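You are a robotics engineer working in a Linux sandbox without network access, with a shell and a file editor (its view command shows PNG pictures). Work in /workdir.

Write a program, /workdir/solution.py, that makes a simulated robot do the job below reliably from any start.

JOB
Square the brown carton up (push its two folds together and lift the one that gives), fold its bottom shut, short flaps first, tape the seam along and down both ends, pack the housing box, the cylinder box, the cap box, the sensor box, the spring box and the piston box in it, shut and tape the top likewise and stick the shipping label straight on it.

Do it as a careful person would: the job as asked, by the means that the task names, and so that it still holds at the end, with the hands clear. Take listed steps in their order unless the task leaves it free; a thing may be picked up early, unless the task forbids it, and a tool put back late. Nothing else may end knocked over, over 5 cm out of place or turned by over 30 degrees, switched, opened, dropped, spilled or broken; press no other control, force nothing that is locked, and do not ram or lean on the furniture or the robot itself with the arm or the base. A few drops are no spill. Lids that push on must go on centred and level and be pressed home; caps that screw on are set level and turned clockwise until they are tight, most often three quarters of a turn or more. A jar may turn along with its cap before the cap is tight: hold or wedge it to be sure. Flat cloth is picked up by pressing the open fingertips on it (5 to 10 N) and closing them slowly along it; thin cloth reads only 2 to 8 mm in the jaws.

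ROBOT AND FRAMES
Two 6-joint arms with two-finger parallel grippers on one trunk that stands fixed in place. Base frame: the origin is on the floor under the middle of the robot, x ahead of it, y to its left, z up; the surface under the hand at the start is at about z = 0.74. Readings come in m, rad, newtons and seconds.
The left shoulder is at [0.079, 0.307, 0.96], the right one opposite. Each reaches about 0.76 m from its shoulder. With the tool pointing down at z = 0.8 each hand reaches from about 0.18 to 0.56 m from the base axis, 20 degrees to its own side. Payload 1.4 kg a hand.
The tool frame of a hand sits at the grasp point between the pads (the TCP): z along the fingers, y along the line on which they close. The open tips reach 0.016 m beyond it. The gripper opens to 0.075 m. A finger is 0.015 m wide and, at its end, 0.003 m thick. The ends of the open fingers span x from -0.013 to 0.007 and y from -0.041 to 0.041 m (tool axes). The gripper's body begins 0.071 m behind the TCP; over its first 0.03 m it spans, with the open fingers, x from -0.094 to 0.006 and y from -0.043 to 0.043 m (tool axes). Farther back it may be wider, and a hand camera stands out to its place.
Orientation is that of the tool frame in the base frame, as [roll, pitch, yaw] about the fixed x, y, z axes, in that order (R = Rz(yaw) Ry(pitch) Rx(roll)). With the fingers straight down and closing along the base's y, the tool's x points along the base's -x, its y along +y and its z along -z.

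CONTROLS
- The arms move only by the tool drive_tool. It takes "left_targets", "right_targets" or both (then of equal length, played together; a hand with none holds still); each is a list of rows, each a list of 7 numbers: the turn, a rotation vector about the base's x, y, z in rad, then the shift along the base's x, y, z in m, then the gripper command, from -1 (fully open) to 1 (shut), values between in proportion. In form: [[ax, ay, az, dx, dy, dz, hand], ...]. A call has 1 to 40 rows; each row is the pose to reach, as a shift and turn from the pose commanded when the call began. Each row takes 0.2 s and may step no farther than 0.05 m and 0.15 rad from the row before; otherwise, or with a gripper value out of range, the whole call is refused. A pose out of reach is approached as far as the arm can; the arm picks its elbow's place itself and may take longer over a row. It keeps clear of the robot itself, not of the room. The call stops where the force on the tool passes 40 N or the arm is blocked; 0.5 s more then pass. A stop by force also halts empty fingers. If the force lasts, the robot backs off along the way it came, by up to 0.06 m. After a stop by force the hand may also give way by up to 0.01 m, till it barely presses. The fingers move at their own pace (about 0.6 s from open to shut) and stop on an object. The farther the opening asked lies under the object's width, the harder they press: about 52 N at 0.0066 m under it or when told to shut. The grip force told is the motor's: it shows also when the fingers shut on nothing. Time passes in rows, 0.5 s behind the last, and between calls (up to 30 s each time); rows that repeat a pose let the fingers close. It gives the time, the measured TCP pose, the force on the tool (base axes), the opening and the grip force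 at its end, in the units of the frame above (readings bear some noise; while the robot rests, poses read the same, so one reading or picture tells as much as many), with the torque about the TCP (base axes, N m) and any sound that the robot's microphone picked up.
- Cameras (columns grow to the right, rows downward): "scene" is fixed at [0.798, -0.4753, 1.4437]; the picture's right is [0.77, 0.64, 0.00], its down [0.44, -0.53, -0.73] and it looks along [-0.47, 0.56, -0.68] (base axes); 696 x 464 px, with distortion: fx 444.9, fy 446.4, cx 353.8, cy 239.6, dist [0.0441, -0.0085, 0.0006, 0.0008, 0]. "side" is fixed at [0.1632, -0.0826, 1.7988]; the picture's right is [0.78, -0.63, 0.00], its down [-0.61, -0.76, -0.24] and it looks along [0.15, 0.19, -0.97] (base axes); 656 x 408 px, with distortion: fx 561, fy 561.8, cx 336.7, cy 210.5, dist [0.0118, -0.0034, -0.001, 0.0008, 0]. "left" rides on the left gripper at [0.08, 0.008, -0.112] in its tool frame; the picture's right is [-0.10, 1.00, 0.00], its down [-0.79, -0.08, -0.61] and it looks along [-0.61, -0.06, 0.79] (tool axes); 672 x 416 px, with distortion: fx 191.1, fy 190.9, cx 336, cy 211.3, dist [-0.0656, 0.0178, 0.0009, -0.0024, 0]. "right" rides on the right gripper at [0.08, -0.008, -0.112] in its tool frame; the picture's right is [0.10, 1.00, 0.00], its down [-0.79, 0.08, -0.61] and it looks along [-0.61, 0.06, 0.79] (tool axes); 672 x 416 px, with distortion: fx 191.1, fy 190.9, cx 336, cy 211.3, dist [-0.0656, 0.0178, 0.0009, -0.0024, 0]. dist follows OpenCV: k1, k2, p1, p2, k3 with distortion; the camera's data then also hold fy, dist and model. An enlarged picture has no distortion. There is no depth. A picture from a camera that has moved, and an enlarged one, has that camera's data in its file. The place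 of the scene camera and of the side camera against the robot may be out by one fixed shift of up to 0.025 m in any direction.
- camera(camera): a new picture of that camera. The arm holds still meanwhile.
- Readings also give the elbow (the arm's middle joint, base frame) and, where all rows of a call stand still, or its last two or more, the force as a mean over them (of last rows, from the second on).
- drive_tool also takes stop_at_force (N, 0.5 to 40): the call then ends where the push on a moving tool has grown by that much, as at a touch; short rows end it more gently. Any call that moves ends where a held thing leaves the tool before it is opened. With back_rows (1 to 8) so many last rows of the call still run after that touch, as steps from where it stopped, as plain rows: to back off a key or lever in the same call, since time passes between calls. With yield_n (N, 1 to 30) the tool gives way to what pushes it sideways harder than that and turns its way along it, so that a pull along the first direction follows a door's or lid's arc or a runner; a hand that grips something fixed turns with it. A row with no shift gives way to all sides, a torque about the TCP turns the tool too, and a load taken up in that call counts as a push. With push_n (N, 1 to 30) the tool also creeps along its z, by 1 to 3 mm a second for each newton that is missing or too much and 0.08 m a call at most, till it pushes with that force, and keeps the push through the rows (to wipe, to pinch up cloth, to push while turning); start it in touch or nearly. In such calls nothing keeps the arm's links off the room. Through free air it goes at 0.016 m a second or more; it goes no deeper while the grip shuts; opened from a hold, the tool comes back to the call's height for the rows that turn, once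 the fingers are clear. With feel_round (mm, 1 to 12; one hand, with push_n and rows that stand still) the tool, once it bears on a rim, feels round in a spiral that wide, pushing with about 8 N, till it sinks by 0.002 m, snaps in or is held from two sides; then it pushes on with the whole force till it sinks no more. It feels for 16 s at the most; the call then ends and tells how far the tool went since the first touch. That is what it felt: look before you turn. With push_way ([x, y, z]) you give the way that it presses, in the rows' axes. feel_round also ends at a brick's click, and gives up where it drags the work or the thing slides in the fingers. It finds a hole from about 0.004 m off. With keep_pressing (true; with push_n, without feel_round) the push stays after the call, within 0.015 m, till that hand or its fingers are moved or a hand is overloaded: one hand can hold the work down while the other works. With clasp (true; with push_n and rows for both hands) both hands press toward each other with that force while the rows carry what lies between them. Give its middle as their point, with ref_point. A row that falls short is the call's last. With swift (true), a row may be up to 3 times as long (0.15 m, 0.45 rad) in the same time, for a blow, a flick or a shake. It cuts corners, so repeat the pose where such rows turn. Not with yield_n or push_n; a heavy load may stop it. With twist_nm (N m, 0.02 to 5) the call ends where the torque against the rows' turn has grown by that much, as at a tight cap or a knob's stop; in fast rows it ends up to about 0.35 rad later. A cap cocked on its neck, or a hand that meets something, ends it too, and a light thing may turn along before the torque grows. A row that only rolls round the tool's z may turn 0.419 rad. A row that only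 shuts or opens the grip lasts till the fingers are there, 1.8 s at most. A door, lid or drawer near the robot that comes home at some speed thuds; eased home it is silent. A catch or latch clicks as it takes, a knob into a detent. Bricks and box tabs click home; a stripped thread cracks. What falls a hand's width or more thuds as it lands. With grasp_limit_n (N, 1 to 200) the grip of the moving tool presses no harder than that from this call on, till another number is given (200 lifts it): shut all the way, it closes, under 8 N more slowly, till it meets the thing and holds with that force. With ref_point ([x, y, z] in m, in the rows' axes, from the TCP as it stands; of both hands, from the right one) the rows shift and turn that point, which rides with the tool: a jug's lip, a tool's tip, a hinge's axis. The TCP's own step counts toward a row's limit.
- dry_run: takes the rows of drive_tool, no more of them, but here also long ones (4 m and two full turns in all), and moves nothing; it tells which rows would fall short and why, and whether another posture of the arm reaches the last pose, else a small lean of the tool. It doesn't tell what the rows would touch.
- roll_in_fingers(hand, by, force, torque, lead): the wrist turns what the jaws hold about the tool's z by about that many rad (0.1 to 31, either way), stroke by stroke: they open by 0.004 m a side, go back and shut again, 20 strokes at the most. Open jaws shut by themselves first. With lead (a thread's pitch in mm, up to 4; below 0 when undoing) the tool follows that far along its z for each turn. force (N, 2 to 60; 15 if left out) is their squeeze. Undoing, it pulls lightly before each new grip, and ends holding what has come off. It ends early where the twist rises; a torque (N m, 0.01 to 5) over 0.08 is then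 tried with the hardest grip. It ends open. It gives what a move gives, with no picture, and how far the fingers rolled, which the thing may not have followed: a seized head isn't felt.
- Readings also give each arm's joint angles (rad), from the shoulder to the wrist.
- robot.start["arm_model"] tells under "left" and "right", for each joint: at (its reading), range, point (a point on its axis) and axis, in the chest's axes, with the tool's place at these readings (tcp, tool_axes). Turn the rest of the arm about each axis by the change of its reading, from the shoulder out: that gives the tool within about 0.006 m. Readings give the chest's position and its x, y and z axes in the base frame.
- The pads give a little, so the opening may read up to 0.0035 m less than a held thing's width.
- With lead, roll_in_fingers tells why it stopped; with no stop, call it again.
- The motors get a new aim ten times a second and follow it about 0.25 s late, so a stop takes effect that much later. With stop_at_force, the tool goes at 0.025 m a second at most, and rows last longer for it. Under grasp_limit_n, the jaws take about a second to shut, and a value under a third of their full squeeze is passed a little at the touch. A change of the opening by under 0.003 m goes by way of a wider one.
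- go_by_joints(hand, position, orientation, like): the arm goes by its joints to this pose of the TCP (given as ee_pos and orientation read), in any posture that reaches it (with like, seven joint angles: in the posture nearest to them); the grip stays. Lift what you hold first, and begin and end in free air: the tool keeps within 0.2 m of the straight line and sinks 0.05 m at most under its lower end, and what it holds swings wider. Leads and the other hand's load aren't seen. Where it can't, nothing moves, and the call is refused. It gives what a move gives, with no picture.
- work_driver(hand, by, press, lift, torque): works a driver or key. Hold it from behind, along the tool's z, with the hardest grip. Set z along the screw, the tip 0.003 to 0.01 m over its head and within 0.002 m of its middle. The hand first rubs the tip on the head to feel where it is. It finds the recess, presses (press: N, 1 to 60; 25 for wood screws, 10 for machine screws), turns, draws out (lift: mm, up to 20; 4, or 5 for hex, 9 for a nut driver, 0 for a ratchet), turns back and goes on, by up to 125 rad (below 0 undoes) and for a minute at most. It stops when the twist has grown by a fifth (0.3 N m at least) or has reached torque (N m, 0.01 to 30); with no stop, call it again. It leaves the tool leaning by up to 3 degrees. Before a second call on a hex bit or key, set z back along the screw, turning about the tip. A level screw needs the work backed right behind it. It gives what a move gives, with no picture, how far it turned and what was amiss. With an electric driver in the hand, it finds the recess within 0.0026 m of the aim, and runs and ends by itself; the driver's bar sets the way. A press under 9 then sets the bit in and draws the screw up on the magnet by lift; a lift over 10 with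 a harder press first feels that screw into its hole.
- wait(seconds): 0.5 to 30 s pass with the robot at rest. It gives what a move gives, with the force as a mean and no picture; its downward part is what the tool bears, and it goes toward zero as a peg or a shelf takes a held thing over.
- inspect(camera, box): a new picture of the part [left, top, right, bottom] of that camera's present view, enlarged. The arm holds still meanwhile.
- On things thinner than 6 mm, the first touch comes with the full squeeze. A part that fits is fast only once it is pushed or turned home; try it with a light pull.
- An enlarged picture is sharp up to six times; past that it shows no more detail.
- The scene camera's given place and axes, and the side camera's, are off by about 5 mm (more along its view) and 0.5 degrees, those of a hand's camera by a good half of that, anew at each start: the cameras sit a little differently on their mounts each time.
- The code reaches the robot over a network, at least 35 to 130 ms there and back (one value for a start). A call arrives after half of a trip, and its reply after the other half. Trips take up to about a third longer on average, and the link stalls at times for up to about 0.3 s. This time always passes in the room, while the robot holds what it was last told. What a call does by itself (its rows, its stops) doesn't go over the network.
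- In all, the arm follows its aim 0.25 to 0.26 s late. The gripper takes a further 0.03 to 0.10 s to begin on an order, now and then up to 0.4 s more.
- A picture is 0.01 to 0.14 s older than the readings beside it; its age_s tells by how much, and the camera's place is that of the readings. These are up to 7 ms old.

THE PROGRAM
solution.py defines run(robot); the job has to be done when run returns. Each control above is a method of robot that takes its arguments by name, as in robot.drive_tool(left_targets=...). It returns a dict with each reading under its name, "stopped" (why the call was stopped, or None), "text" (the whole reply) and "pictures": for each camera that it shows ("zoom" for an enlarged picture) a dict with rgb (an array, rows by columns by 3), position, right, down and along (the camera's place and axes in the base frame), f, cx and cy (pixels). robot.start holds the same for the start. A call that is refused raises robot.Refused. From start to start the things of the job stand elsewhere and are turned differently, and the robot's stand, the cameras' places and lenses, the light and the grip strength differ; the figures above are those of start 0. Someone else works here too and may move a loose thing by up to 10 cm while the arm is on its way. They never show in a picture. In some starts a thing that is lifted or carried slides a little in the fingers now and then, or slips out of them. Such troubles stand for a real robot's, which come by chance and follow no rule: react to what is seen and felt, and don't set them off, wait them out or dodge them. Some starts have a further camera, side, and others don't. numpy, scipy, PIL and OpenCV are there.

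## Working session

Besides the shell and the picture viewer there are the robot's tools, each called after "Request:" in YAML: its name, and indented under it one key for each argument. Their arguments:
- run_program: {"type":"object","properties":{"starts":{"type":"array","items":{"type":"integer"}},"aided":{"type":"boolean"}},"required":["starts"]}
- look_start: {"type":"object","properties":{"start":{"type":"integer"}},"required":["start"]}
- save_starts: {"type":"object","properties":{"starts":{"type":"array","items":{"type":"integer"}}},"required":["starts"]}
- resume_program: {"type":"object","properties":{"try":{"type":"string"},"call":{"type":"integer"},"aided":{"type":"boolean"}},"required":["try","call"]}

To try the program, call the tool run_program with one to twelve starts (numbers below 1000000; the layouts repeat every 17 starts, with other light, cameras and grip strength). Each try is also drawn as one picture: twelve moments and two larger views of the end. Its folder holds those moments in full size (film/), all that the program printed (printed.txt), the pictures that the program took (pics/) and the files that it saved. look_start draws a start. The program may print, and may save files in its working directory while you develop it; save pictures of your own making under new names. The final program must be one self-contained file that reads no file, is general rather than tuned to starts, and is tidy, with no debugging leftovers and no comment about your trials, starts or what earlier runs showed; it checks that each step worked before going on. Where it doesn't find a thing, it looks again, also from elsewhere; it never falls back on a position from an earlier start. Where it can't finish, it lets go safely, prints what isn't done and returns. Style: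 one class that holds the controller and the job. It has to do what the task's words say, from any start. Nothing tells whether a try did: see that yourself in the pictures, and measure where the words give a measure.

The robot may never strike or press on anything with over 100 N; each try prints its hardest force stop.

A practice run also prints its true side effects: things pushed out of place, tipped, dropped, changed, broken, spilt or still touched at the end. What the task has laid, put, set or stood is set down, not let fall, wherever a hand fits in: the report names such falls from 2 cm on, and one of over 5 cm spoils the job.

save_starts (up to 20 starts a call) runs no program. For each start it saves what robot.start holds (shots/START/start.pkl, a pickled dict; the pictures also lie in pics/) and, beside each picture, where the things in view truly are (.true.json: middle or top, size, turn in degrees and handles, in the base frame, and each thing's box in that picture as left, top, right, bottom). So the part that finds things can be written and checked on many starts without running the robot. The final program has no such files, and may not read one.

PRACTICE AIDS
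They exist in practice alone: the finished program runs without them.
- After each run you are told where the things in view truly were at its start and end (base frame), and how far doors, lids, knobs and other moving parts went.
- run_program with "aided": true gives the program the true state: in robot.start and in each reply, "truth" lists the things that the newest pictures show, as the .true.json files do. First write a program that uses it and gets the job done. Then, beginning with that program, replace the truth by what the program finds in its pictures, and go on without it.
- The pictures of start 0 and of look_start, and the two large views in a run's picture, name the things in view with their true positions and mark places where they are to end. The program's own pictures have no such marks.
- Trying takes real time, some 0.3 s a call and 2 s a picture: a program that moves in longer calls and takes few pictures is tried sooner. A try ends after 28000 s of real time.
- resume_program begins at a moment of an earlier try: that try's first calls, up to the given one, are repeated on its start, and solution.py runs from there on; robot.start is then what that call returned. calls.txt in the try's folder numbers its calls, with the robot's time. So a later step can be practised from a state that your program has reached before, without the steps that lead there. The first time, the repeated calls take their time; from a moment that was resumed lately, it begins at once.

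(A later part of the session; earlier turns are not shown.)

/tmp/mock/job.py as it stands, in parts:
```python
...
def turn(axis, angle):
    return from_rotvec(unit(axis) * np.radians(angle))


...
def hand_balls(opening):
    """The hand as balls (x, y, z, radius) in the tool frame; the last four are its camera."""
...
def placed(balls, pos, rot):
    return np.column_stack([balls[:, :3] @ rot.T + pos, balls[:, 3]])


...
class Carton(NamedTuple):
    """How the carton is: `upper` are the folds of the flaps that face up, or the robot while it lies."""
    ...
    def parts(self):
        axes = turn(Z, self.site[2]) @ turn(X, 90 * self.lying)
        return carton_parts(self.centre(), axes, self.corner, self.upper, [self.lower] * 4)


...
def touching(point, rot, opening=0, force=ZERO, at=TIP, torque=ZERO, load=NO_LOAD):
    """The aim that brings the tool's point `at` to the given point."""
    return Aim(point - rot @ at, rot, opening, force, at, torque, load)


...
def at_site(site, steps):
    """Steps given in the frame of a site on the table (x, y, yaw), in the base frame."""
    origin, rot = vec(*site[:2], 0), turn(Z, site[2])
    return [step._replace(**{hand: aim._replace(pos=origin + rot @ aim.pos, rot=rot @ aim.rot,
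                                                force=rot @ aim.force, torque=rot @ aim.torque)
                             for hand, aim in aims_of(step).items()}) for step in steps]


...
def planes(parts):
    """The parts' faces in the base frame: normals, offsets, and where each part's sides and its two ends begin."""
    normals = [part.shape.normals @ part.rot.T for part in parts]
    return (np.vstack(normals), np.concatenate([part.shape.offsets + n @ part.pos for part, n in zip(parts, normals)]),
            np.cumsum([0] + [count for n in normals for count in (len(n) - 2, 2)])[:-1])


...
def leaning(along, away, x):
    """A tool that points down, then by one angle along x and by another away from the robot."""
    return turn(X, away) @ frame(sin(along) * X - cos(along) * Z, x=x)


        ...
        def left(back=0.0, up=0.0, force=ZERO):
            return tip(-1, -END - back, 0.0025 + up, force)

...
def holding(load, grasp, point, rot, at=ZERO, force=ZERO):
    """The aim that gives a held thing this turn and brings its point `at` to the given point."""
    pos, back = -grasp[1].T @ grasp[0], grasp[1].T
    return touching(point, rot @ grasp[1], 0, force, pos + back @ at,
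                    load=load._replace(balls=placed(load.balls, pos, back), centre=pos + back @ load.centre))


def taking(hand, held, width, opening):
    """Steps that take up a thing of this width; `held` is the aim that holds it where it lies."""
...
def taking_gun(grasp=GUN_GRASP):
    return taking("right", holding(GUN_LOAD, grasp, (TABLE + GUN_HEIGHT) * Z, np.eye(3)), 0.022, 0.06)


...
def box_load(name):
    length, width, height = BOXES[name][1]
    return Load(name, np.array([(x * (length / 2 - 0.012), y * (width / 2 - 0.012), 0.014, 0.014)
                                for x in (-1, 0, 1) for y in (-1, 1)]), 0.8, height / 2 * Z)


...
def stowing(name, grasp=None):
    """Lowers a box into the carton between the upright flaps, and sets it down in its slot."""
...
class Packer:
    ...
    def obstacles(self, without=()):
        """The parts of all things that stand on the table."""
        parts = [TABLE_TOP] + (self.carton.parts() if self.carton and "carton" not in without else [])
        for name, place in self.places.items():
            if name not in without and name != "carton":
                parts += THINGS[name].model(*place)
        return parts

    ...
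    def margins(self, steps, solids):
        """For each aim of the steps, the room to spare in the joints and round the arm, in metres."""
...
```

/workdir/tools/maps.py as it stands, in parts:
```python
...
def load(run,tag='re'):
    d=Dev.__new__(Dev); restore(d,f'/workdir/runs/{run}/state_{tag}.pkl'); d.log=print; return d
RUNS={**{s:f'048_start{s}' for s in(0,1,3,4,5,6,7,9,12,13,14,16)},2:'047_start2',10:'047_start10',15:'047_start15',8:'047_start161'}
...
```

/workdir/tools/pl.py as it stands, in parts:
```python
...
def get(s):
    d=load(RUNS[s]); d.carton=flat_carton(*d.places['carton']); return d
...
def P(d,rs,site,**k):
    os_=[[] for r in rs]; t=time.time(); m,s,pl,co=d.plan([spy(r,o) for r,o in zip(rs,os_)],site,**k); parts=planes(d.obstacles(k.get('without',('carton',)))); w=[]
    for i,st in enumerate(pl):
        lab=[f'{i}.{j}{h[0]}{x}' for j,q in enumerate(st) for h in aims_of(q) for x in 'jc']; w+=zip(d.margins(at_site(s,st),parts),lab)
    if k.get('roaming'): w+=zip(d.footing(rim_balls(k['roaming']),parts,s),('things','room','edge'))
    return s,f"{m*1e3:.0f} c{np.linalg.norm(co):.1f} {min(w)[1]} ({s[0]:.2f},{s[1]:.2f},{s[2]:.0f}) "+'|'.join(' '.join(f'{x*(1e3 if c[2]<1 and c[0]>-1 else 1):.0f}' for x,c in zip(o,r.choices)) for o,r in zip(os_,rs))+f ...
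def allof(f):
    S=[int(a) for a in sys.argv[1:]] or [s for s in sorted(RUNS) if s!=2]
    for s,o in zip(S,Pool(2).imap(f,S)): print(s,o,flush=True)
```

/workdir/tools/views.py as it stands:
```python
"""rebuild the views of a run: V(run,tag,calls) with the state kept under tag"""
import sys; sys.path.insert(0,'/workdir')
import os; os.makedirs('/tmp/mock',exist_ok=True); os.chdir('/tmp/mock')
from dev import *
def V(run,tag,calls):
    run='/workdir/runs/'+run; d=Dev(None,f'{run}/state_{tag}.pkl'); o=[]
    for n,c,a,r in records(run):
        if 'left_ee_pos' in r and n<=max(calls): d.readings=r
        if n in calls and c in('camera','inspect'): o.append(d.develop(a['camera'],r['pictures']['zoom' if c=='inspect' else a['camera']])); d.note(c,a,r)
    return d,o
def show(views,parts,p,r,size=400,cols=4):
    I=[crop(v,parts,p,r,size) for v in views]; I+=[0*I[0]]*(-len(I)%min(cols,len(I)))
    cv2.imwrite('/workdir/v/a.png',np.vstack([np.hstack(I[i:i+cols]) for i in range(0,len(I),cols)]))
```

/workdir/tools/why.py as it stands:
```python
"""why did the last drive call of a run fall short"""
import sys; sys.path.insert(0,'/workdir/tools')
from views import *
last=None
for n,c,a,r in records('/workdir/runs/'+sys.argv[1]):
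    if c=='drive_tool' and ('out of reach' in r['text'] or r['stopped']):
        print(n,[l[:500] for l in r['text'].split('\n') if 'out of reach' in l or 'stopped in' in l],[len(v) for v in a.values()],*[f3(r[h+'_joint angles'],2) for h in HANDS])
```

```bash
cd /workdir; grep -n "gun\[\|plan taking\|FAIL\|^err" runs/085_start68/log.txt | cut -c1-260 | sed -n '1,5p;22,60p'; python3 tools/why.py 085_start68 | cut -c1-330
```

```text
22:err  car[2 6 0] boa[0 11 0] hou[-1 8 0] cyl[1 8 0] cap[-1 7 0] spr[-1 4 0] pis[0 6 1] sen[0 6 0] gun[6 7 0] lab[4 8 0]
87:#158 take R op21.7 gun[240 -440 771 -89 3]
88:#159 take RF[-1 0 -7] op21.7 gun[242 -441 841 -90 3]
89:#160 tape RF[-2 0 -8] op21.7 gun[475 -256 1083 -74 87]
91:#164 tape Re[-4 0 -2] op21.7 Le[-2 12 -9]F[0 1 18] gun[481 -260 995 -104 89]
112:#188 put_gun Re[-4 0 -1]F[-1 1 5] op21.7 gun[237 -438 770 -91 1]
113:#189 put_gun R gun[240 -440 769 -83 0]
139:   plan taking_ m-36  0s
156:   plan taking_ m-21  0s
167:   plan taking_ m5  0s
227:   plan taking_ m-5  0s
233:FAIL seal-top RuntimeError('the right hand cannot reach where it should') seal:1871 take:1830 move:1259 drive:45
258:   plan taking_ m-5  0s
264:FAIL seal-top RuntimeError('the right hand cannot reach where it should') seal:1871 take:1830 move:1259 drive:45
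267:FAIL recover RuntimeError('the right hand cannot reach where it should') recover:1995 let_go:1991 move:1259 drive:45
382 ["left hand out of reach, approached as far as the arm can: row 18 (row 18: the arm would meet the robot's body; short by 0.007 m and 0.035 rad)"] [40, 40] [1.01 0.79 0.00 2.40 -1.50 2.11 -1.15] [0.11 0.46 0.00 1.65 0.99 0.87 -0.62]
392 ["right hand out of reach, approached as far as the arm can: row 14 (row 14: the arm would meet the robot's body; short by 0.005 m and 0.087 rad)"] [14] [0.78 0.70 0.00 1.40 0.69 1.52 -0.01] [0.15 -0.03 0.00 2.69 0.60 2.05 -1.50]
395 ["right hand out of reach, approached as far as the arm can: row 1 (row 1: the arm would meet the robot's body; short by 0.009 m and 0.035 rad)"] [13] [0.78 0.70 0.00 1.40 0.69 1.52 -0.01] [0.15 -0.03 0.00 2.69 0.60 2.05 -1.50]
396 ["right hand out of reach, approached as far as the arm can: row 1 (row 1: the arm would meet the robot's body; short by 0.015 m and 0.035 rad)"] [12] [0.78 0.70 0.00 1.40 0.69 1.52 -0.01] [0.15 -0.03 0.00 2.69 0.60 2.05 -1.50]
397 ["right hand out of reach, approached as far as the arm can: row 1 (row 1: the arm would meet the robot's body; short by 0.025 m and 0.035 rad)"] [11] [0.78 0.70 0.00 1.40 0.69 1.52 -0.01] [0.15 -0.03 0.00 2.69 0.60 2.05 -1.50]
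398 ["right hand out of reach, approached as far as the arm can: row 1 (row 1: the arm would meet the robot's body; short by 0.037 m and 0.035 rad)"] [10] [0.78 0.70 0.00 1.40 0.69 1.52 -0.01] [0.15 -0.03 0.00 2.69 0.60 2.05 -1.50]
399 ["right hand out of reach, approached as far as the arm can: row 1 (row 1: the arm would meet the robot's body; short by 0.029 m and 0.017 rad)"] [18, 18] [0.78 0.70 0.00 1.40 0.69 1.52 -0.01] [0.15 -0.03 0.00 2.69 0.60 2.05 -1.50]
400 ["right hand out of reach, approached as far as the arm can: row 1 (row 1: the arm would meet the robot's body; short by 0.023 m and 0.0 rad)"] [17, 17] [0.78 0.70 0.00 1.40 0.69 1.52 -0.01] [0.15 -0.03 0.00 2.69 0.60 2.05 -1.50]
426 ["right hand out of reach, approached as far as the arm can: row 14 (row 14: the arm would meet the robot's body; short by 0.005 m and 0.07 rad)"] [14] [0.79 0.73 0.00 1.34 0.67 1.56 0.09] [0.20 -0.02 0.00 2.68 0.61 2.06 -1.47]
429 ["right hand out of reach, approached as far as the arm can: row 1 (row 1: the arm would meet the robot's body; short by 0.016 m and 0.035 rad)"] [13] [0.79 0.73 0.00 1.34 0.67 1.56 0.09] [0.20 -0.02 0.00 2.68 0.61 2.06 -1.47]
430 ["right hand out of reach, approached as far as the arm can: row 1 (row 1: the arm would meet the robot's body; short by 0.021 m and 0.035 rad)"] [12] [0.79 0.73 0.00 1.34 0.67 1.56 0.09] [0.20 -0.02 0.00 2.68 0.61 2.06 -1.47]
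431 ["right hand out of reach, approached as far as the arm can: row 1 (row 1: the arm would meet the robot's body; short by 0.028 m and 0.035 rad)"] [11] [0.79 0.73 0.00 1.34 0.67 1.56 0.09] [0.20 -0.02 0.00 2.68 0.61 2.06 -1.47]
432 ["right hand out of reach, approached as far as the arm can: row 1 (row 1: the arm would meet the robot's body; short by 0.038 m and 0.035 rad)"] [10] [0.79 0.73 0.00 1.34 0.67 1.56 0.09] [0.20 -0.02 0.00 2.68 0.61 2.06 -1.47]
433 ["right hand out of reach, approached as far as the arm can: row 1 (row 1: the arm would meet the robot's body; short by 0.032 m and 0.017 rad)"] [19, 19] [0.79 0.73 0.00 1.34 0.67 1.56 0.09] [0.20 -0.02 0.00 2.68 0.61 2.06 -1.47]
```

```bash
cd /workdir; sed -n '/=== pack-sensor/,$p' runs/085_start78/log.txt | grep -v "fit[0-9]" | cut -c1-330; cat tools/maps.py tools/pl.py; cat src/g_survey.py | sed -n '/def map_table/,$p'
```

```text
=== pack-sensor call 287 t=854 real=1109 cpu=134
   plan taking_ m-24  0s
   plan taking_ m-19  0s
#288 approac Le[17 -15 4]  !! the left forearm leant on something, up to 12 N | stopped in row 36 (left hand): the arm was blocked (forearm on something outside); the commanded pose is now the measured one
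FAIL pack-spring RuntimeError('stopped in row 36 (left hand): the arm was blocked (forearm on something outside); the commanded pose is now the measured one') pack:1924 take:1824 approach:1708 travel:1387
=== fail288 call 288 t=862 real=1115 cpu=135
#289 let_go L R  !! the left forearm leant on something, up to 7 N
#293 approac L lbf=90
=== recover298 call 298 t=883 real=1132 cpu=137
   plan taking_ m-19  0s
   plan taking_ m-24  0s
#300 approac Le[13 -15 -1]F[2 -8 1]  !! the left forearm leant on something, up to 13 N
#304 park L  !! the left forearm leant on something, up to 12 N
#305 look_ro R 
#307 look_ro R 
#309 look_ro RF[-6 -6 -2] 
#311 look_ro R 
#312 look_ro R 
#314 look_ro Re[16 4 20] 
#316 look_ro R 
#317 look_ro R 
#319 look_ro R 
#321 look_ro R 
#323 look_ro R 
#326 look_ro L 
#328 look_ro L 
#330 look_ro L 
#332 look_ro L 
#333 look_ro L 
#335 look_ro Le[12 -1 15] carton[445 58 787 -36 90]
#337 look_ro LF[5 1 -1] 
#339 look_ro LF[5 2 3] 
#341 look_ro LF[5 2 3] 
#343 look_ro L 
   plan taking_ m-23  0s
   plan taking_ m-19  0s
#348 approac Le[11 -11 13]F[-1 -13 3]  !! the left forearm leant on something, up to 20 N
#352 park L  !! the left forearm leant on something, up to 20 N
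#353 look_ro R 
#355 look_ro RF[-4 -7 -3] 
#357 look_ro R 
#359 look_ro RF[4 0 1] rbf=90
#360 look_ro R 
#362 look_ro Re[14 3 18]F[2 -2 5] 
#364 look_ro RF[5 0 1] 
#365 look_ro R 
#367 look_ro R 
#369 look_ro R 
#371 look_ro R 
#374 look_ro L 
#376 look_ro L 
#378 look_ro LF[-6 6 -3] 
#380 look_ro L 
#381 look_ro L 
#383 look_ro Le[11 -1 14]F[-3 3 4] ftf=5
#385 look_ro L ftf=1
#387 look_ro L 
#389 look_ro L 
#391 look_ro L 
   plan taking_ m-23  0s
   plan taking_ m-19  0s
#396 approac Le[12 -11 14]F[3 -7 5]  !! the left forearm leant on something, up to 17 N
#400 park L  !! the left forearm leant on something, up to 17 N
#401 look_ro RF[-2 -5 -2] 
#403 look_ro R 
#405 look_ro Re[1 3 2] 
#407 look_ro R 
#408 look_ro R 
#410 look_ro Re[13 3 18] 
#412 look_ro R 
#413 look_ro R 
#415 look_ro R 
#417 look_ro R 
#419 look_ro R 
#422 look_ro LF[-5 5 -3] 
#424 look_ro L 
#426 look_ro L 
#428 look_ro L 
#429 look_ro L 
#431 look_ro Le[11 -1 13]F[0 4 7] ftf=7
#433 look_ro LF[4 2 -1] ftf=1
#435 look_ro L 
#437 look_ro L 
#439 look_ro L 
   plan taking_ m-24  0s
   plan taking_ m-19  0s
#444 approac Le[11 -12 12]F[2 -9 4]  !! the left forearm leant on something, up to 16 N
FAIL pack-spring RuntimeError('the spring does not lie still') pack:1924 take:1832
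=== fail447 call 447 t=1360 real=1523 cpu=149
#448 let_go L R  !! the left forearm leant on something, up to 17 N
=== recover455 call 455 t=1379 real=1544 cpu=152
#458 look_ro R 
#460 look_ro RF[3 5 1] 
#462 look_ro RF[-4 -7 -2] 
#464 look_ro R 
#465 look_ro R 
#467 look_ro R 
#469 look_ro R 
#471 look_ro R 
#473 look_ro R 
#476 look_ro L 
#478 look_ro LF[1 -4 2] 
#480 look_ro Le[1 1 -3]F[-4 4 -2] 
#482 look_ro L 
#483 look_ro L 
#485 look_ro L 
#487 look_ro L 
#489 look_ro L 
#491 look_ro L 
   plan taking_ m-23  0s
   plan taking_ m-19  0s
#496 approac Le[11 -13 12]F[1 -10 3]  !! the left forearm leant on something, up to 19 N
#500 park L  !! the left forearm leant on something, up to 19 N
#501 look_ro R 
#503 look_ro R 
#505 look_ro R 
#507 look_ro RF[4 1 2] 
#508 look_ro R 
#510 look_ro R 
#512 look_ro R 
#514 look_ro R 
#516 look_ro R 
#519 look_ro L 
#521 look_ro L 
#523 look_ro L 
#525 look_ro L 
#526 look_ro L 
#528 look_ro L 
#530 look_ro L 
#532 look_ro L 
#534 look_ro L 
   plan taking_ m-24  0s
   plan taking_ m-19  0s
#539 approac Le[11 -11 16]F[-2 -12 4]  !! the left forearm leant on something, up to 19 N
#543 park L  !! the left forearm leant on something, up to 19 N
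#544 look_ro RF[-5 -7 -4] 
#546 look_ro R 
#548 look_ro RF[-5 -7 -3] 
#550 look_ro R 
#551 look_ro R 
#553 look_ro R 
#555 look_ro R 
#557 look_ro R 
#559 look_ro R 
#562 look_ro LF[-5 8 -4] 
#564 look_ro L 
#566 look_ro LF[-5 6 -3] 
#568 look_ro L 
#569 look_ro L 
#571 look_ro L 
#573 look_ro LF[-3 -3 -4] 
#575 look_ro L 
#577 look_ro L 
   plan taking_ m-24  0s
   plan taking_ m-20  0s
#582 approac Le[12 -18 17]  !! the left forearm leant on something, up to 12 N | stopped in row 24 (left hand): the arm was blocked; the commanded pose is now the measured one
FAIL pack-spring RuntimeError('stopped in row 24 (left hand): the arm was blocked; the commanded pose is now the measured one') pack:1924 take:1824 approach:1708 travel:1387
=== fail582 call 582 t=1795 real=1823 cpu=159
STOPPED
import sys; sys.path.insert(0,'/workdir')
from dev import *
def load(run,tag='re'):
    d=Dev.__new__(Dev); restore(d,f'/workdir/runs/{run}/state_{tag}.pkl'); d.log=print; return d
RUNS={**{s:f'048_start{s}' for s in(0,1,3,4,5,6,7,9,12,13,14,16)},2:'047_start2',10:'047_start10',15:'047_start15',8:'047_start161'}
K=3
def px(p): return tuple(np.round([(.75-p[1])*100*K,(.85-p[0])*100*K]).astype(int).tolist())
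def draw(d):
    g=np.stack(np.meshgrid(.85-np.arange(95*K)/100/K,.75-np.arange(155*K)/100/K,indexing='ij'),-1)
    im=np.zeros(g.shape[:2]+(3,),np.uint8); im[on_floor(d.room,g)>.005]=90; im[on_floor(d.table,g)>.005]=(120,190,120)
    for n,p in d.places.items(): poly(im,THINGS[n].model(*p),(0,0,200) if n!='carton' else (0,100,160))
    poly(im,[BEAM],(255,255,255))
    for h in HANDS: cv2.circle(im,px(SHOULDER[h]),int(47*K),(255,0,0))
    return im
def poly(im,parts,col):
    for part in parts: cv2.polylines(im,[cv2.convexHull(np.array([px(q) for q in part.shape.starts@part.rot.T+part.pos]))],True,col)
def sheet(ims,cols=4,out='/workdir/v/a.png'):
    ims=list(ims)+[0*ims[0]]*(-len(ims)%cols); cv2.imwrite(out,np.vstack([np.hstack(ims[i:i+cols]) for i in range(0,len(ims),cols)]))
if __name__=='__main__':
    ims=[]
    for s in sorted(RUNS):
        try: im=draw(load(RUNS[s]))
        except Exception as e: print(s,repr(e)); continue
        cv2.putText(im,str(s),(5,20),0,.7,(255,255,255),2); ims.append(im)
    sheet(ims)
import sys; sys.path.insert(0,'/workdir/tools')
from maps import *
from multiprocessing import Pool
def get(s):
    d=load(RUNS[s]); d.carton=flat_carton(*d.places['carton']); return d
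def spy(r,o):
    def f(*a): o[:]=a; return r.steps(*a)
    return Recipe(f,r.choices)
def P(d,rs,site,**k):
    os_=[[] for r in rs]; t=time.time(); m,s,pl,co=d.plan([spy(r,o) for r,o in zip(rs,os_)],site,**k); parts=planes(d.obstacles(k.get('without',('carton',)))); w=[]
    for i,st in enumerate(pl):
        lab=[f'{i}.{j}{h[0]}{x}' for j,q in enumerate(st) for h in aims_of(q) for x in 'jc']; w+=zip(d.margins(at_site(s,st),parts),lab)
    if k.get('roaming'): w+=zip(d.footing(rim_balls(k['roaming']),parts,s),('things','room','edge'))
    return s,f"{m*1e3:.0f} c{np.linalg.norm(co):.1f} {min(w)[1]} ({s[0]:.2f},{s[1]:.2f},{s[2]:.0f}) "+'|'.join(' '.join(f'{x*(1e3 if c[2]<1 and c[0]>-1 else 1):.0f}' for x,c in zip(o,r.choices)) for o,r in zip(os_,rs))+f' {time.time()-t:.0f}s'
def allof(f):
    S=[int(a) for a in sys.argv[1:]] or [s for s in sorted(RUNS) if s!=2]
    for s,o in zip(S,Pool(2).imap(f,S)): print(s,o,flush=True)
    def map_table(self, views):
        """Maps how far each spot is from the rim of the table, and from walls and tall things."""
        bare = cv2.medianBlur((mosaic(views, "table", 0) > 0.5).astype(np.uint8), 5)
        top = cv2.morphologyEx(bare | footprint(self.obstacles()[1:], 0.01), cv2.MORPH_CLOSE, np.ones((13, 13), np.uint8))
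        top = cv2.morphologyEx(top, cv2.MORPH_OPEN, np.ones((5, 5), np.uint8))
        ray = FLOOR / (np.linalg.norm(FLOOR, axis=2, keepdims=True) + 1e-9)
        nearer = sum(on_floor(top, FLOOR * share) for share in np.linspace(0, 1, 40)) > 0
        farther = sum(on_floor(top, FLOOR + ray * step) for step in np.linspace(0, 0.8, 40)) > 0
        room = top | farther & ~nearer | (FLOOR[..., 0] < 0.3) & (np.abs(FLOOR[..., 1]) < 0.47)
        room = cv2.dilate(cv2.morphologyEx(room, cv2.MORPH_CLOSE, np.ones((5, 5), np.uint8)), np.ones((3, 3), np.uint8))
        self.table, self.room = depth_within(top), depth_within(room)
```

```bash
cd /workdir; cat > /tmp/p1.py <<'E'
import sys; sys.path.insert(0,'/workdir/tools')
from pl import *
def tb(name,al,yw):
    def steps(lean,along,yaw):
        width = BOXES[name][1][1]
        aim = touching(vec(SLOTS[name].grasp, 0, BOXES[name][1][2] - 0.014), turn(Z,yaw)@leaning(SLOTS[name].along+along, lean, -X))
        return taking("left", holding(box_load(name), aim[:2], BOARD_TOP * Z, np.eye(3)), width, width + 0.02)
    return Recipe(steps, [(-25, 0, 25),(-al,0,al),(-yw,0,yw)])
def f(s):
    d=get(s); d.carton=Carton(PACKING_SITE,90,lower=90,lying=False); o=''
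    for name in BOXES:
        pl=d.places[name]
        def best(r,turns): return max((P(d,[r],pl+(0,0,by),without=[name,'board'])[1] for by in turns),key=lambda t:float(t.split()[0]))
        a=best(tb(name,.01,.01),(0,180))
        if float(a.split()[0])<4:
            o+=f'\n  {name} {a} || al10 {best(tb(name,10,10),(0,180))} || al30 {best(tb(name,30,10),(0,180))}'
            if name in('spring','piston'): o+=' || 90: '+best(tb(name,.01,.01),(90,270))
        del d.places[name]
    return re.sub(r' c\d+\.\d| \d+s','',o)
allof(f)
E
python3 /tmp/p1.py
```

```text
0 
1 
  cap -16 0.0lj (0.53,0.33,-9) 25 10 -10 || al10 12 0.0lj (0.53,0.33,-9) 14 9 -3 || al30 12 0.0lj (0.53,0.33,-9) 6 11 1
3 
4 
5 
6 
7 
  sensor -5 0.3lc (0.44,0.12,99) 18 1 -0 || al10 -5 0.3lc (0.44,0.12,99) 18 -3 -2 || al30 -5 0.3lc (0.44,0.12,99) -12 3 -4
  piston -14 0.2lc (0.37,0.11,-86) 3 2 4 || al10 -14 0.4lc (0.37,0.11,-86) 7 1 3 || al30 -14 0.4lc (0.37,0.11,-86) 0 1 1 || 90: -14 0.4lc (0.37,0.11,4) 20 4 -1
8 
9 
10 
  cap -10 0.1lj (0.30,0.54,-92) -25 -4 10 || al10 10 0.0lj (0.30,0.54,-92) -25 -10 10 || al30 12 0.2lc (0.30,0.54,-92) -8 -21 10
  spring -18 0.0lc (0.23,0.54,93) 9 3 3 || al10 12 0.3lc (0.23,0.54,93) 0 9 0 || al30 12 0.3lc (0.23,0.54,93) 2 9 1 || 90: 12 0.0lc (0.23,0.54,3) 2 0 1
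12 
  housing 3 0.1lc (0.33,0.54,8) 9 0 1 || al10 6 0.1lc (0.33,0.54,8) 6 -0 3 || al30 6 0.1lc (0.33,0.54,8) 6 -2 3
13 
14 
15 
  housing -14 0.1lc (0.35,0.14,-86) 3 2 4 || al10 -8 0.1lc (0.35,0.14,-86) 4 1 4 || al30 -8 0.3lc (0.35,0.14,-86) 6 26 2
  cap -0 0.3lc (0.43,0.14,91) 13 0 0 || al10 -0 0.3lc (0.43,0.14,91) 13 -1 1 || al30 -0 0.3lc (0.43,0.14,91) 3 -8 4
16 
  housing 2 0.1lc (0.20,0.36,97) 15 5 -0 || al10 2 0.1lc (0.20,0.36,97) 15 2 1 || al30 3 0.1lc (0.20,0.36,97) 14 4 1
  cylinder -3 0.1lc (0.19,0.50,92) 25 -0 0 || al10 -2 0.1lc (0.19,0.50,92) 25 1 6 || al30 -2 0.1lc (0.19,0.50,92) 25 17 10
  sensor -3 0.1lc (0.27,0.50,-83) -22 -0 1 || al10 8 0.1lc (0.27,0.50,-83) -2 -4 5 || al30 12 0.1lc (0.27,0.50,97) 1 22 -3
  piston -0 0.0lj (0.34,0.51,-88) -25 -1 3 || al10 12 0.0lj (0.34,0.51,-88) -14 -6 9 || al30 12 0.0lj (0.34,0.51,-88) -7 -15 6 || 90: 27 0.0lc (0.34,0.51,2) 0 0 0
```

```bash
cd /workdir; cat > /tmp/p2.py <<'E'
import sys; sys.path.insert(0,'/workdir/tools')
from pl import *
sol=planes([p for p in Carton(ZERO,90,lower=90,lying=False).parts()])
for name in BOXES:
    o=[]
    for dl in (-15,-10,-5,0,5,10,15):
        aim = touching(vec(SLOTS[name].grasp, 0, BOXES[name][1][2] - 0.014), leaning(SLOTS[name].along+dl, 0, -X))
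        st=stowing(name,aim[:2]).steps(0)
        o.append(min(gap(placed(hand_balls(round(max(s.left.opening,BOXES[name][1][1]),3)),s.left.pos,s.left.rot),sol) for s in st)*1e3)
    print(name,f3(o,0))
d=load('085_start68','fail398')
print(d.places['gun'])
for sh in (0,.01,.02,.03):
    pl=d.places['gun']+(sh,0,0); print(sh,f3(np.array(d.margins(at_site(pl,taking_gun()),planes(d.obstacles(['gun','board']))))*1e3,0))
for s in sorted(RUNS):
    d=get(s); d.carton=None; print(s,f3(d.places['gun'],2),f3(np.array(d.margins(at_site(d.places['gun'],taking_gun()),planes(d.obstacles(['gun','board']))))*1e3,0))
E
python3 /tmp/p2.py
```

```text
housing [-17 -9 0 5 -5 -15 -18]
cylinder [-17 -9 0 5 -5 -15 -18]
cap [-10 -3 5 4 -8 -18 -13]
sensor [-10 -3 5 -1 -12 -18 -13]
spring [-14 -6 2 7 2 -12 -16]
piston [-14 -6 2 5 -1 -15 -16]
[  0.24698857  -0.43524097 -82.92486885]
0 [21 -7 14 -8 14 4 14 6 21 10]
0.01 [25 3 18 2 18 14 18 16 25 19]
0.02 [28 13 22 12 22 24 22 23 28 23]
0.03 [32 23 26 22 26 29 26 23 32 23]
0 [0.25 -0.43 -88.80] [32 9 25 7 25 21 25 22 32 25]
1 [0.39 -0.50 -82.50] [10 99 10 29 10 29 10 27 10 61]Traceback (most recent call last):
  File "/tmp/p2.py", line 16, in <module>
    d=get(s); d.carton=None; print(s,f3(d.places['gun'],2),f3(np.array(d.margins(at_site(d.places['gun'],taking_gun()),planes(d.obstacles(['gun','board']))))*1e3,0))
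                                        ~~~~~~~~^^^^^^^
KeyError: 'gun'
```

```bash
cd /workdir; cat tools/ed.py; sed -n '/^def search/,$p' src/c_vision.py; sed -n '1,/def map_table/p' src/g_survey.py
```

```text
def sub(f,a,b):
    f='/workdir/'+(f if f.endswith('.py') else [x for x in __import__('glob').glob('src/*.py',root_dir='/workdir') if f in x][0]); s=open(f).read(); assert s.count(a)==1,(f,a,s.count(a)); open(f,'w').write(s.replace(a,b))
def cut(f,a,b,new=''):
    """replace from a up to (not including) b; b=None: to the end"""
    f='/workdir/'+(f if f.endswith('.py') else [x for x in __import__('glob').glob('src/*.py',root_dir='/workdir') if f in x][0]); s=open(f).read(); assert s.count(a)==1,(f,a,s.count(a)); i=s.index(a); j=s.index(b,i+1) if b else len(s); open(f,'w').write(s[:i]+new+s[j:]); return s[i:j]
def search(views, model, middle, radius, yaws, screens=(), step=0.006):
    """Tries a model at all places within `radius` of the middle: rows of score, x, y and yaw, best first."""
    shifts = np.mgrid[-radius:radius + 1e-6:step, -radius:radius + 1e-6:step, 0:1].reshape(3, -1).T
    found = []
    for yaw in yaws:
        parts, score = model(*middle, yaw), np.zeros(len(shifts))
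        for view in views:
            edges = outline({**view, "free": None}, parts, screens, 0.012)
            colours = np.array([part.colour for part in parts])[edges.part]
            for colour in set(colours):
                use = (colours == colour) & ~edges.inner
                pixels = project(view, on_parts(parts, edges.part[use], edges.local[use]) + shifts[:, None])
                across = edges.normal[use] * np.maximum(0.55 * step * edges.scale[use], 1.5)[:, None]
                like = likeness(view, colour)
                score += ((sample(like, pixels - across) - sample(like, pixels + across))
                          * sample(view["free"], pixels)).sum(1) / np.sum(~edges.inner)
        found.append((score.max(), *(middle + shifts[score.argmax(), :2]), yaw))
    peaks = [row for k, row in enumerate(found) if row[0] >= max(found[k - 1][0], found[(k + 1) % len(found)][0])]
    return np.array(sorted(peaks, reverse=True))


CELL = 0.01
FLOOR = np.stack(np.meshgrid(np.arange(-0.3, 1.0, CELL), np.arange(-0.9, 0.9, CELL), indexing="ij"), -1)


def from_above(view, image, height):
    """The image laid on the grid FLOOR at this height."""
    return sample(image, project(view, np.dstack([FLOOR, np.full(FLOOR.shape[:2], height)])))


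def on_floor(grid, points):
    return sample(grid, ((points[..., :2] - FLOOR[0, 0]) / CELL)[..., ::-1])


def mosaic(views, colour, height):
    """For each cell of FLOOR, how much it looks like the colour at this height above the table."""
    like = sum(from_above(view, likeness(view, colour) * view["free"], TABLE + height) for view in views)
    return like / (sum(from_above(view, view["free"], TABLE + height) for view in views) + 0.3)


def patches(cover, width, region, count):
    """The middles of the clearest patches of about this width within a region of FLOOR."""
    blur = width / CELL / 3
    cover = (cv2.GaussianBlur(cover, (0, 0), blur) - 0.9 * cv2.GaussianBlur(cover, (0, 0), 2 * blur)) * region
    middles = []
    while len(middles) < count and cover.max() > 0.03:
        middles.append(FLOOR[np.unravel_index(cover.argmax(), cover.shape)])
        cover[np.linalg.norm(FLOOR - middles[-1], axis=2) < width] = 0
    return middles


def best_views(views, point, radius, count):
    """The views that show most of a disc round the point, largest and from highest up."""
    def worth(view):
        ring = project(view, [point + radius * heading(angle) for angle in range(0, 360, 30)])
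        sight = view["pose"][0] - point
        return sample(view["free"], ring).mean() ** 4 * view["focal"][0] * sight[2] ** 2 / np.linalg.norm(sight) ** 3

    return sorted(views, key=worth, reverse=True)[:count]


def footprint(parts, margin=0.0):
    """The cells of FLOOR under the parts."""
    cells = np.zeros(FLOOR.shape[:2], np.uint8)
    for part in parts:
        corners = ((part.shape.starts @ part.rot.T + part.pos)[:, :2] - FLOOR[0, 0]) / CELL
        cv2.fillConvexPoly(cells, cv2.convexHull(np.round(corners[:, ::-1]).astype(np.int32)), 1)
    size = 2 * round(margin / CELL) + 1
    return cv2.dilate(cells, np.ones((size, size), np.uint8)) > 0


def depth_within(cells):
    """For each cell of FLOOR, how deep it lies within a region; below zero outside it."""
    return CELL * (cv2.distanceTransform(cells, cv2.DIST_L2, 5) - cv2.distanceTransform(1 - cells, cv2.DIST_L2, 5))


def colour_cast(view, tone):
    """A camera's colour cast and brightness, told by the green top of the table."""
    near = (np.abs(FLOOR[..., 0] - 0.45) < 0.25) & (np.abs(FLOOR[..., 1]) < 0.5)
    tones = from_above(view, tone, TABLE)[near & (from_above(view, np.ones_like(tone[..., 0]), TABLE) > 0.99)]
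    green = -tones[:, 0] - tones[:, 1]
    rough = np.median(tones[(green > np.percentile(green, 75)) & (green < np.percentile(green, 97))], 0)
    table = np.median(tones[np.linalg.norm(tones[:, :2] - rough[:2], axis=1) < 0.06], 0)
    return (table - TABLE_TONE).astype(np.float32)

    # ------------------------------------------------------------ survey

    def survey(self):
        """Finds the things, and from many views of them the errors of the arms and cameras."""
        for camera, picture in self.cameras.items():
            self.develop(camera, picture)
        self.carton, self.places = None, {}
        views = self.look_round(OVER_MIDDLE + OVER_SIDE)
        for hand in HANDS:
            self.find_mount(hand, [view for view in views if view["camera"] == hand])
        for middle in patches(mosaic(views, "card", 0.01), 0.24, self.haunt("carton"), 1):
            found = (self.find("carton", [view], np.linalg.norm(FLOOR - middle, axis=2) < 0.3, 0.72)
                     for view in best_views(views, vec(*middle, TABLE), 0.22, 8))
            self.places.update(islice((("carton", place) for place in found if place is not None), 1))
        if not self.places:
            raise RuntimeError("the flat carton was not found")
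        self.calibrate(views)
        for swing in (None, -0.7, -1.2, 0.3):
            if swing and len(self.places) < len(THINGS):
                self.map_table(views)
                views += self.look_round([(swing, 0.1, 1.6, 1.3, 1.57, 0)])
            for name in THINGS:
                if name not in self.places and (place := self.find(name, views, self.haunt(name))) is not None:
                    self.places[name] = place
        if len(self.places) < len(THINGS):
            raise RuntimeError("not found: " + ", ".join(name for name in THINGS if name not in self.places))
        self.calibrate(views)
        self.map_table(views)
        self.done.add("survey")

    def look_round(self, postures):
        """Views from the fixed cameras, and from the idle hands in those of the postures that have room."""
        views, idle = [], [hand for hand in HANDS if not self.busy(hand)]
        self.park(*idle[:-1])
        for hand in reversed(idle):
            for posture in postures:
                aim, other = self.aim_at(hand, posture), self.body(OTHER[hand], self.aims[OTHER[hand]])
                if self.clearance(self.body(hand, aim), other, planes(self.obstacles())) > -0.01:
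                    self.travel(hand, aim._replace(opening=WIDE))
                    views.append(self.look(hand))
            self.park(hand)
        return views + [self.look(camera) for camera in self.cameras if camera not in HANDS]

    def find_mount(self, hand, views):
        """Sets the place of a hand's camera by the last 60 pixels of each open finger, dark in all its views."""
        view, errors = views[0], self.errors[hand]
        grey = np.median([each["rgb"].mean(2) for each in views], 0)
        pos, rot = self.true_pose(hand, view["read"])
        tips = pos + np.array([FINGERTIP, FINGERTIP * (1, -1, 1)]) @ rot.T
        seen = []
        for pixel in project(view, tips):
            patch = cv2.resize(cv2.getRectSubPix(grey, (41, 41), pixel.tolist()), None, fx=8, fy=8)
            blobs = cv2.connectedComponents(np.uint8(patch < np.percentile(patch, (2, 60)).mean()))[1]
            topmost = np.argwhere(blobs == blobs.flat[patch.argmin()])[:60 * 8 ** 2]
            seen.append(pixel + (topmost.mean(0)[::-1] + 0.5) / 8 - 20.5)

        def residuals(shift):
            pose = self.camera_pose(view, np.r_[errors[:6], shift, errors[9:]])
            return np.r_[(project(view, tips, pose) - seen).ravel() / 0.3, shift / 0.004]

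        errors[6:9] = least_squares(residuals, np.zeros(3), np.full(3, 1e-4))

    def calibrate(self, views):
        """Takes in one view after another, refining the cameras' errors and the things' places together."""
        doubts = {**{name: ARM_DOUBT if name in HANDS else CAMERA_DOUBT for name in self.errors},
                  **{name: PLACE_DOUBT for name in self.places}, "view": VIEW_DOUBT}
        ends = np.cumsum([len(doubt) for doubt in doubts.values()])
        slots = {name: slice(end - len(doubts[name]), end) for name, end in zip(doubts, ends)}
        state = np.concatenate([*self.errors.values(), *self.places.values(), np.zeros(6)])
        prior = np.diag(np.concatenate(list(doubts.values())) ** 2)
        covariance = prior.copy()
        reaches = (0.015, 0.008, 0.004) if len(self.places) > 1 else (0.05, 0.04, 0.025, 0.012, 0.006)

        def model(x):
            return [part for name in self.places for part in THINGS[name].model(*x[slots[name]])]

        def pose_of(x):
            pos, rot = self.camera_pose(view, x[slots[view["camera"]]])
            return pos + x[-6:-3], from_rotvec(x[-3:]) @ rot

        for view in views:
            state[-6:], covariance[-6:], covariance[:, -6:] = 0, prior[-6:], prior[:, -6:]
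            if view["camera"] not in HANDS:
                place, view["pose"] = state[slots["carton"]], pose_of(state)
                seen = search([view], flat_parts, place[:2], 0.07, place[2:])[0]
                state[slots[view["camera"]]][:2] += place[:2] - seen[1:3]
            x, narrowed, view["share"] = fit([view], model, state, covariance, reaches, pose_of=pose_of)
            if view["share"] > 0.5:
                state, covariance = x, (narrowed + narrowed.T) / 2
        self.places = {name: state[slots[name]] for name in self.places}
        self.carton = flat_carton(*self.places["carton"])
        self.errors = {name: state[slots[name]] for name in self.errors}
        for view in views:
            view["pose"] = self.camera_pose(view, self.errors[view["camera"]])

    def haunt(self, name, anywhere=False):
        """The region of FLOOR in which to seek a thing; boxes are on the board, unless they may be `anywhere`."""
        region = np.minimum(*(np.linalg.norm(FLOOR - SHOULDER[hand][:2], axis=2) for hand in HANDS)) < 0.7
        if "board" in self.places and not anywhere:
            region &= footprint(board_parts(*self.places["board"])) == (name in BOXES)
        return region & ~footprint(self.obstacles([name, "board"])[1:])

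    def map_table(self, views):
```

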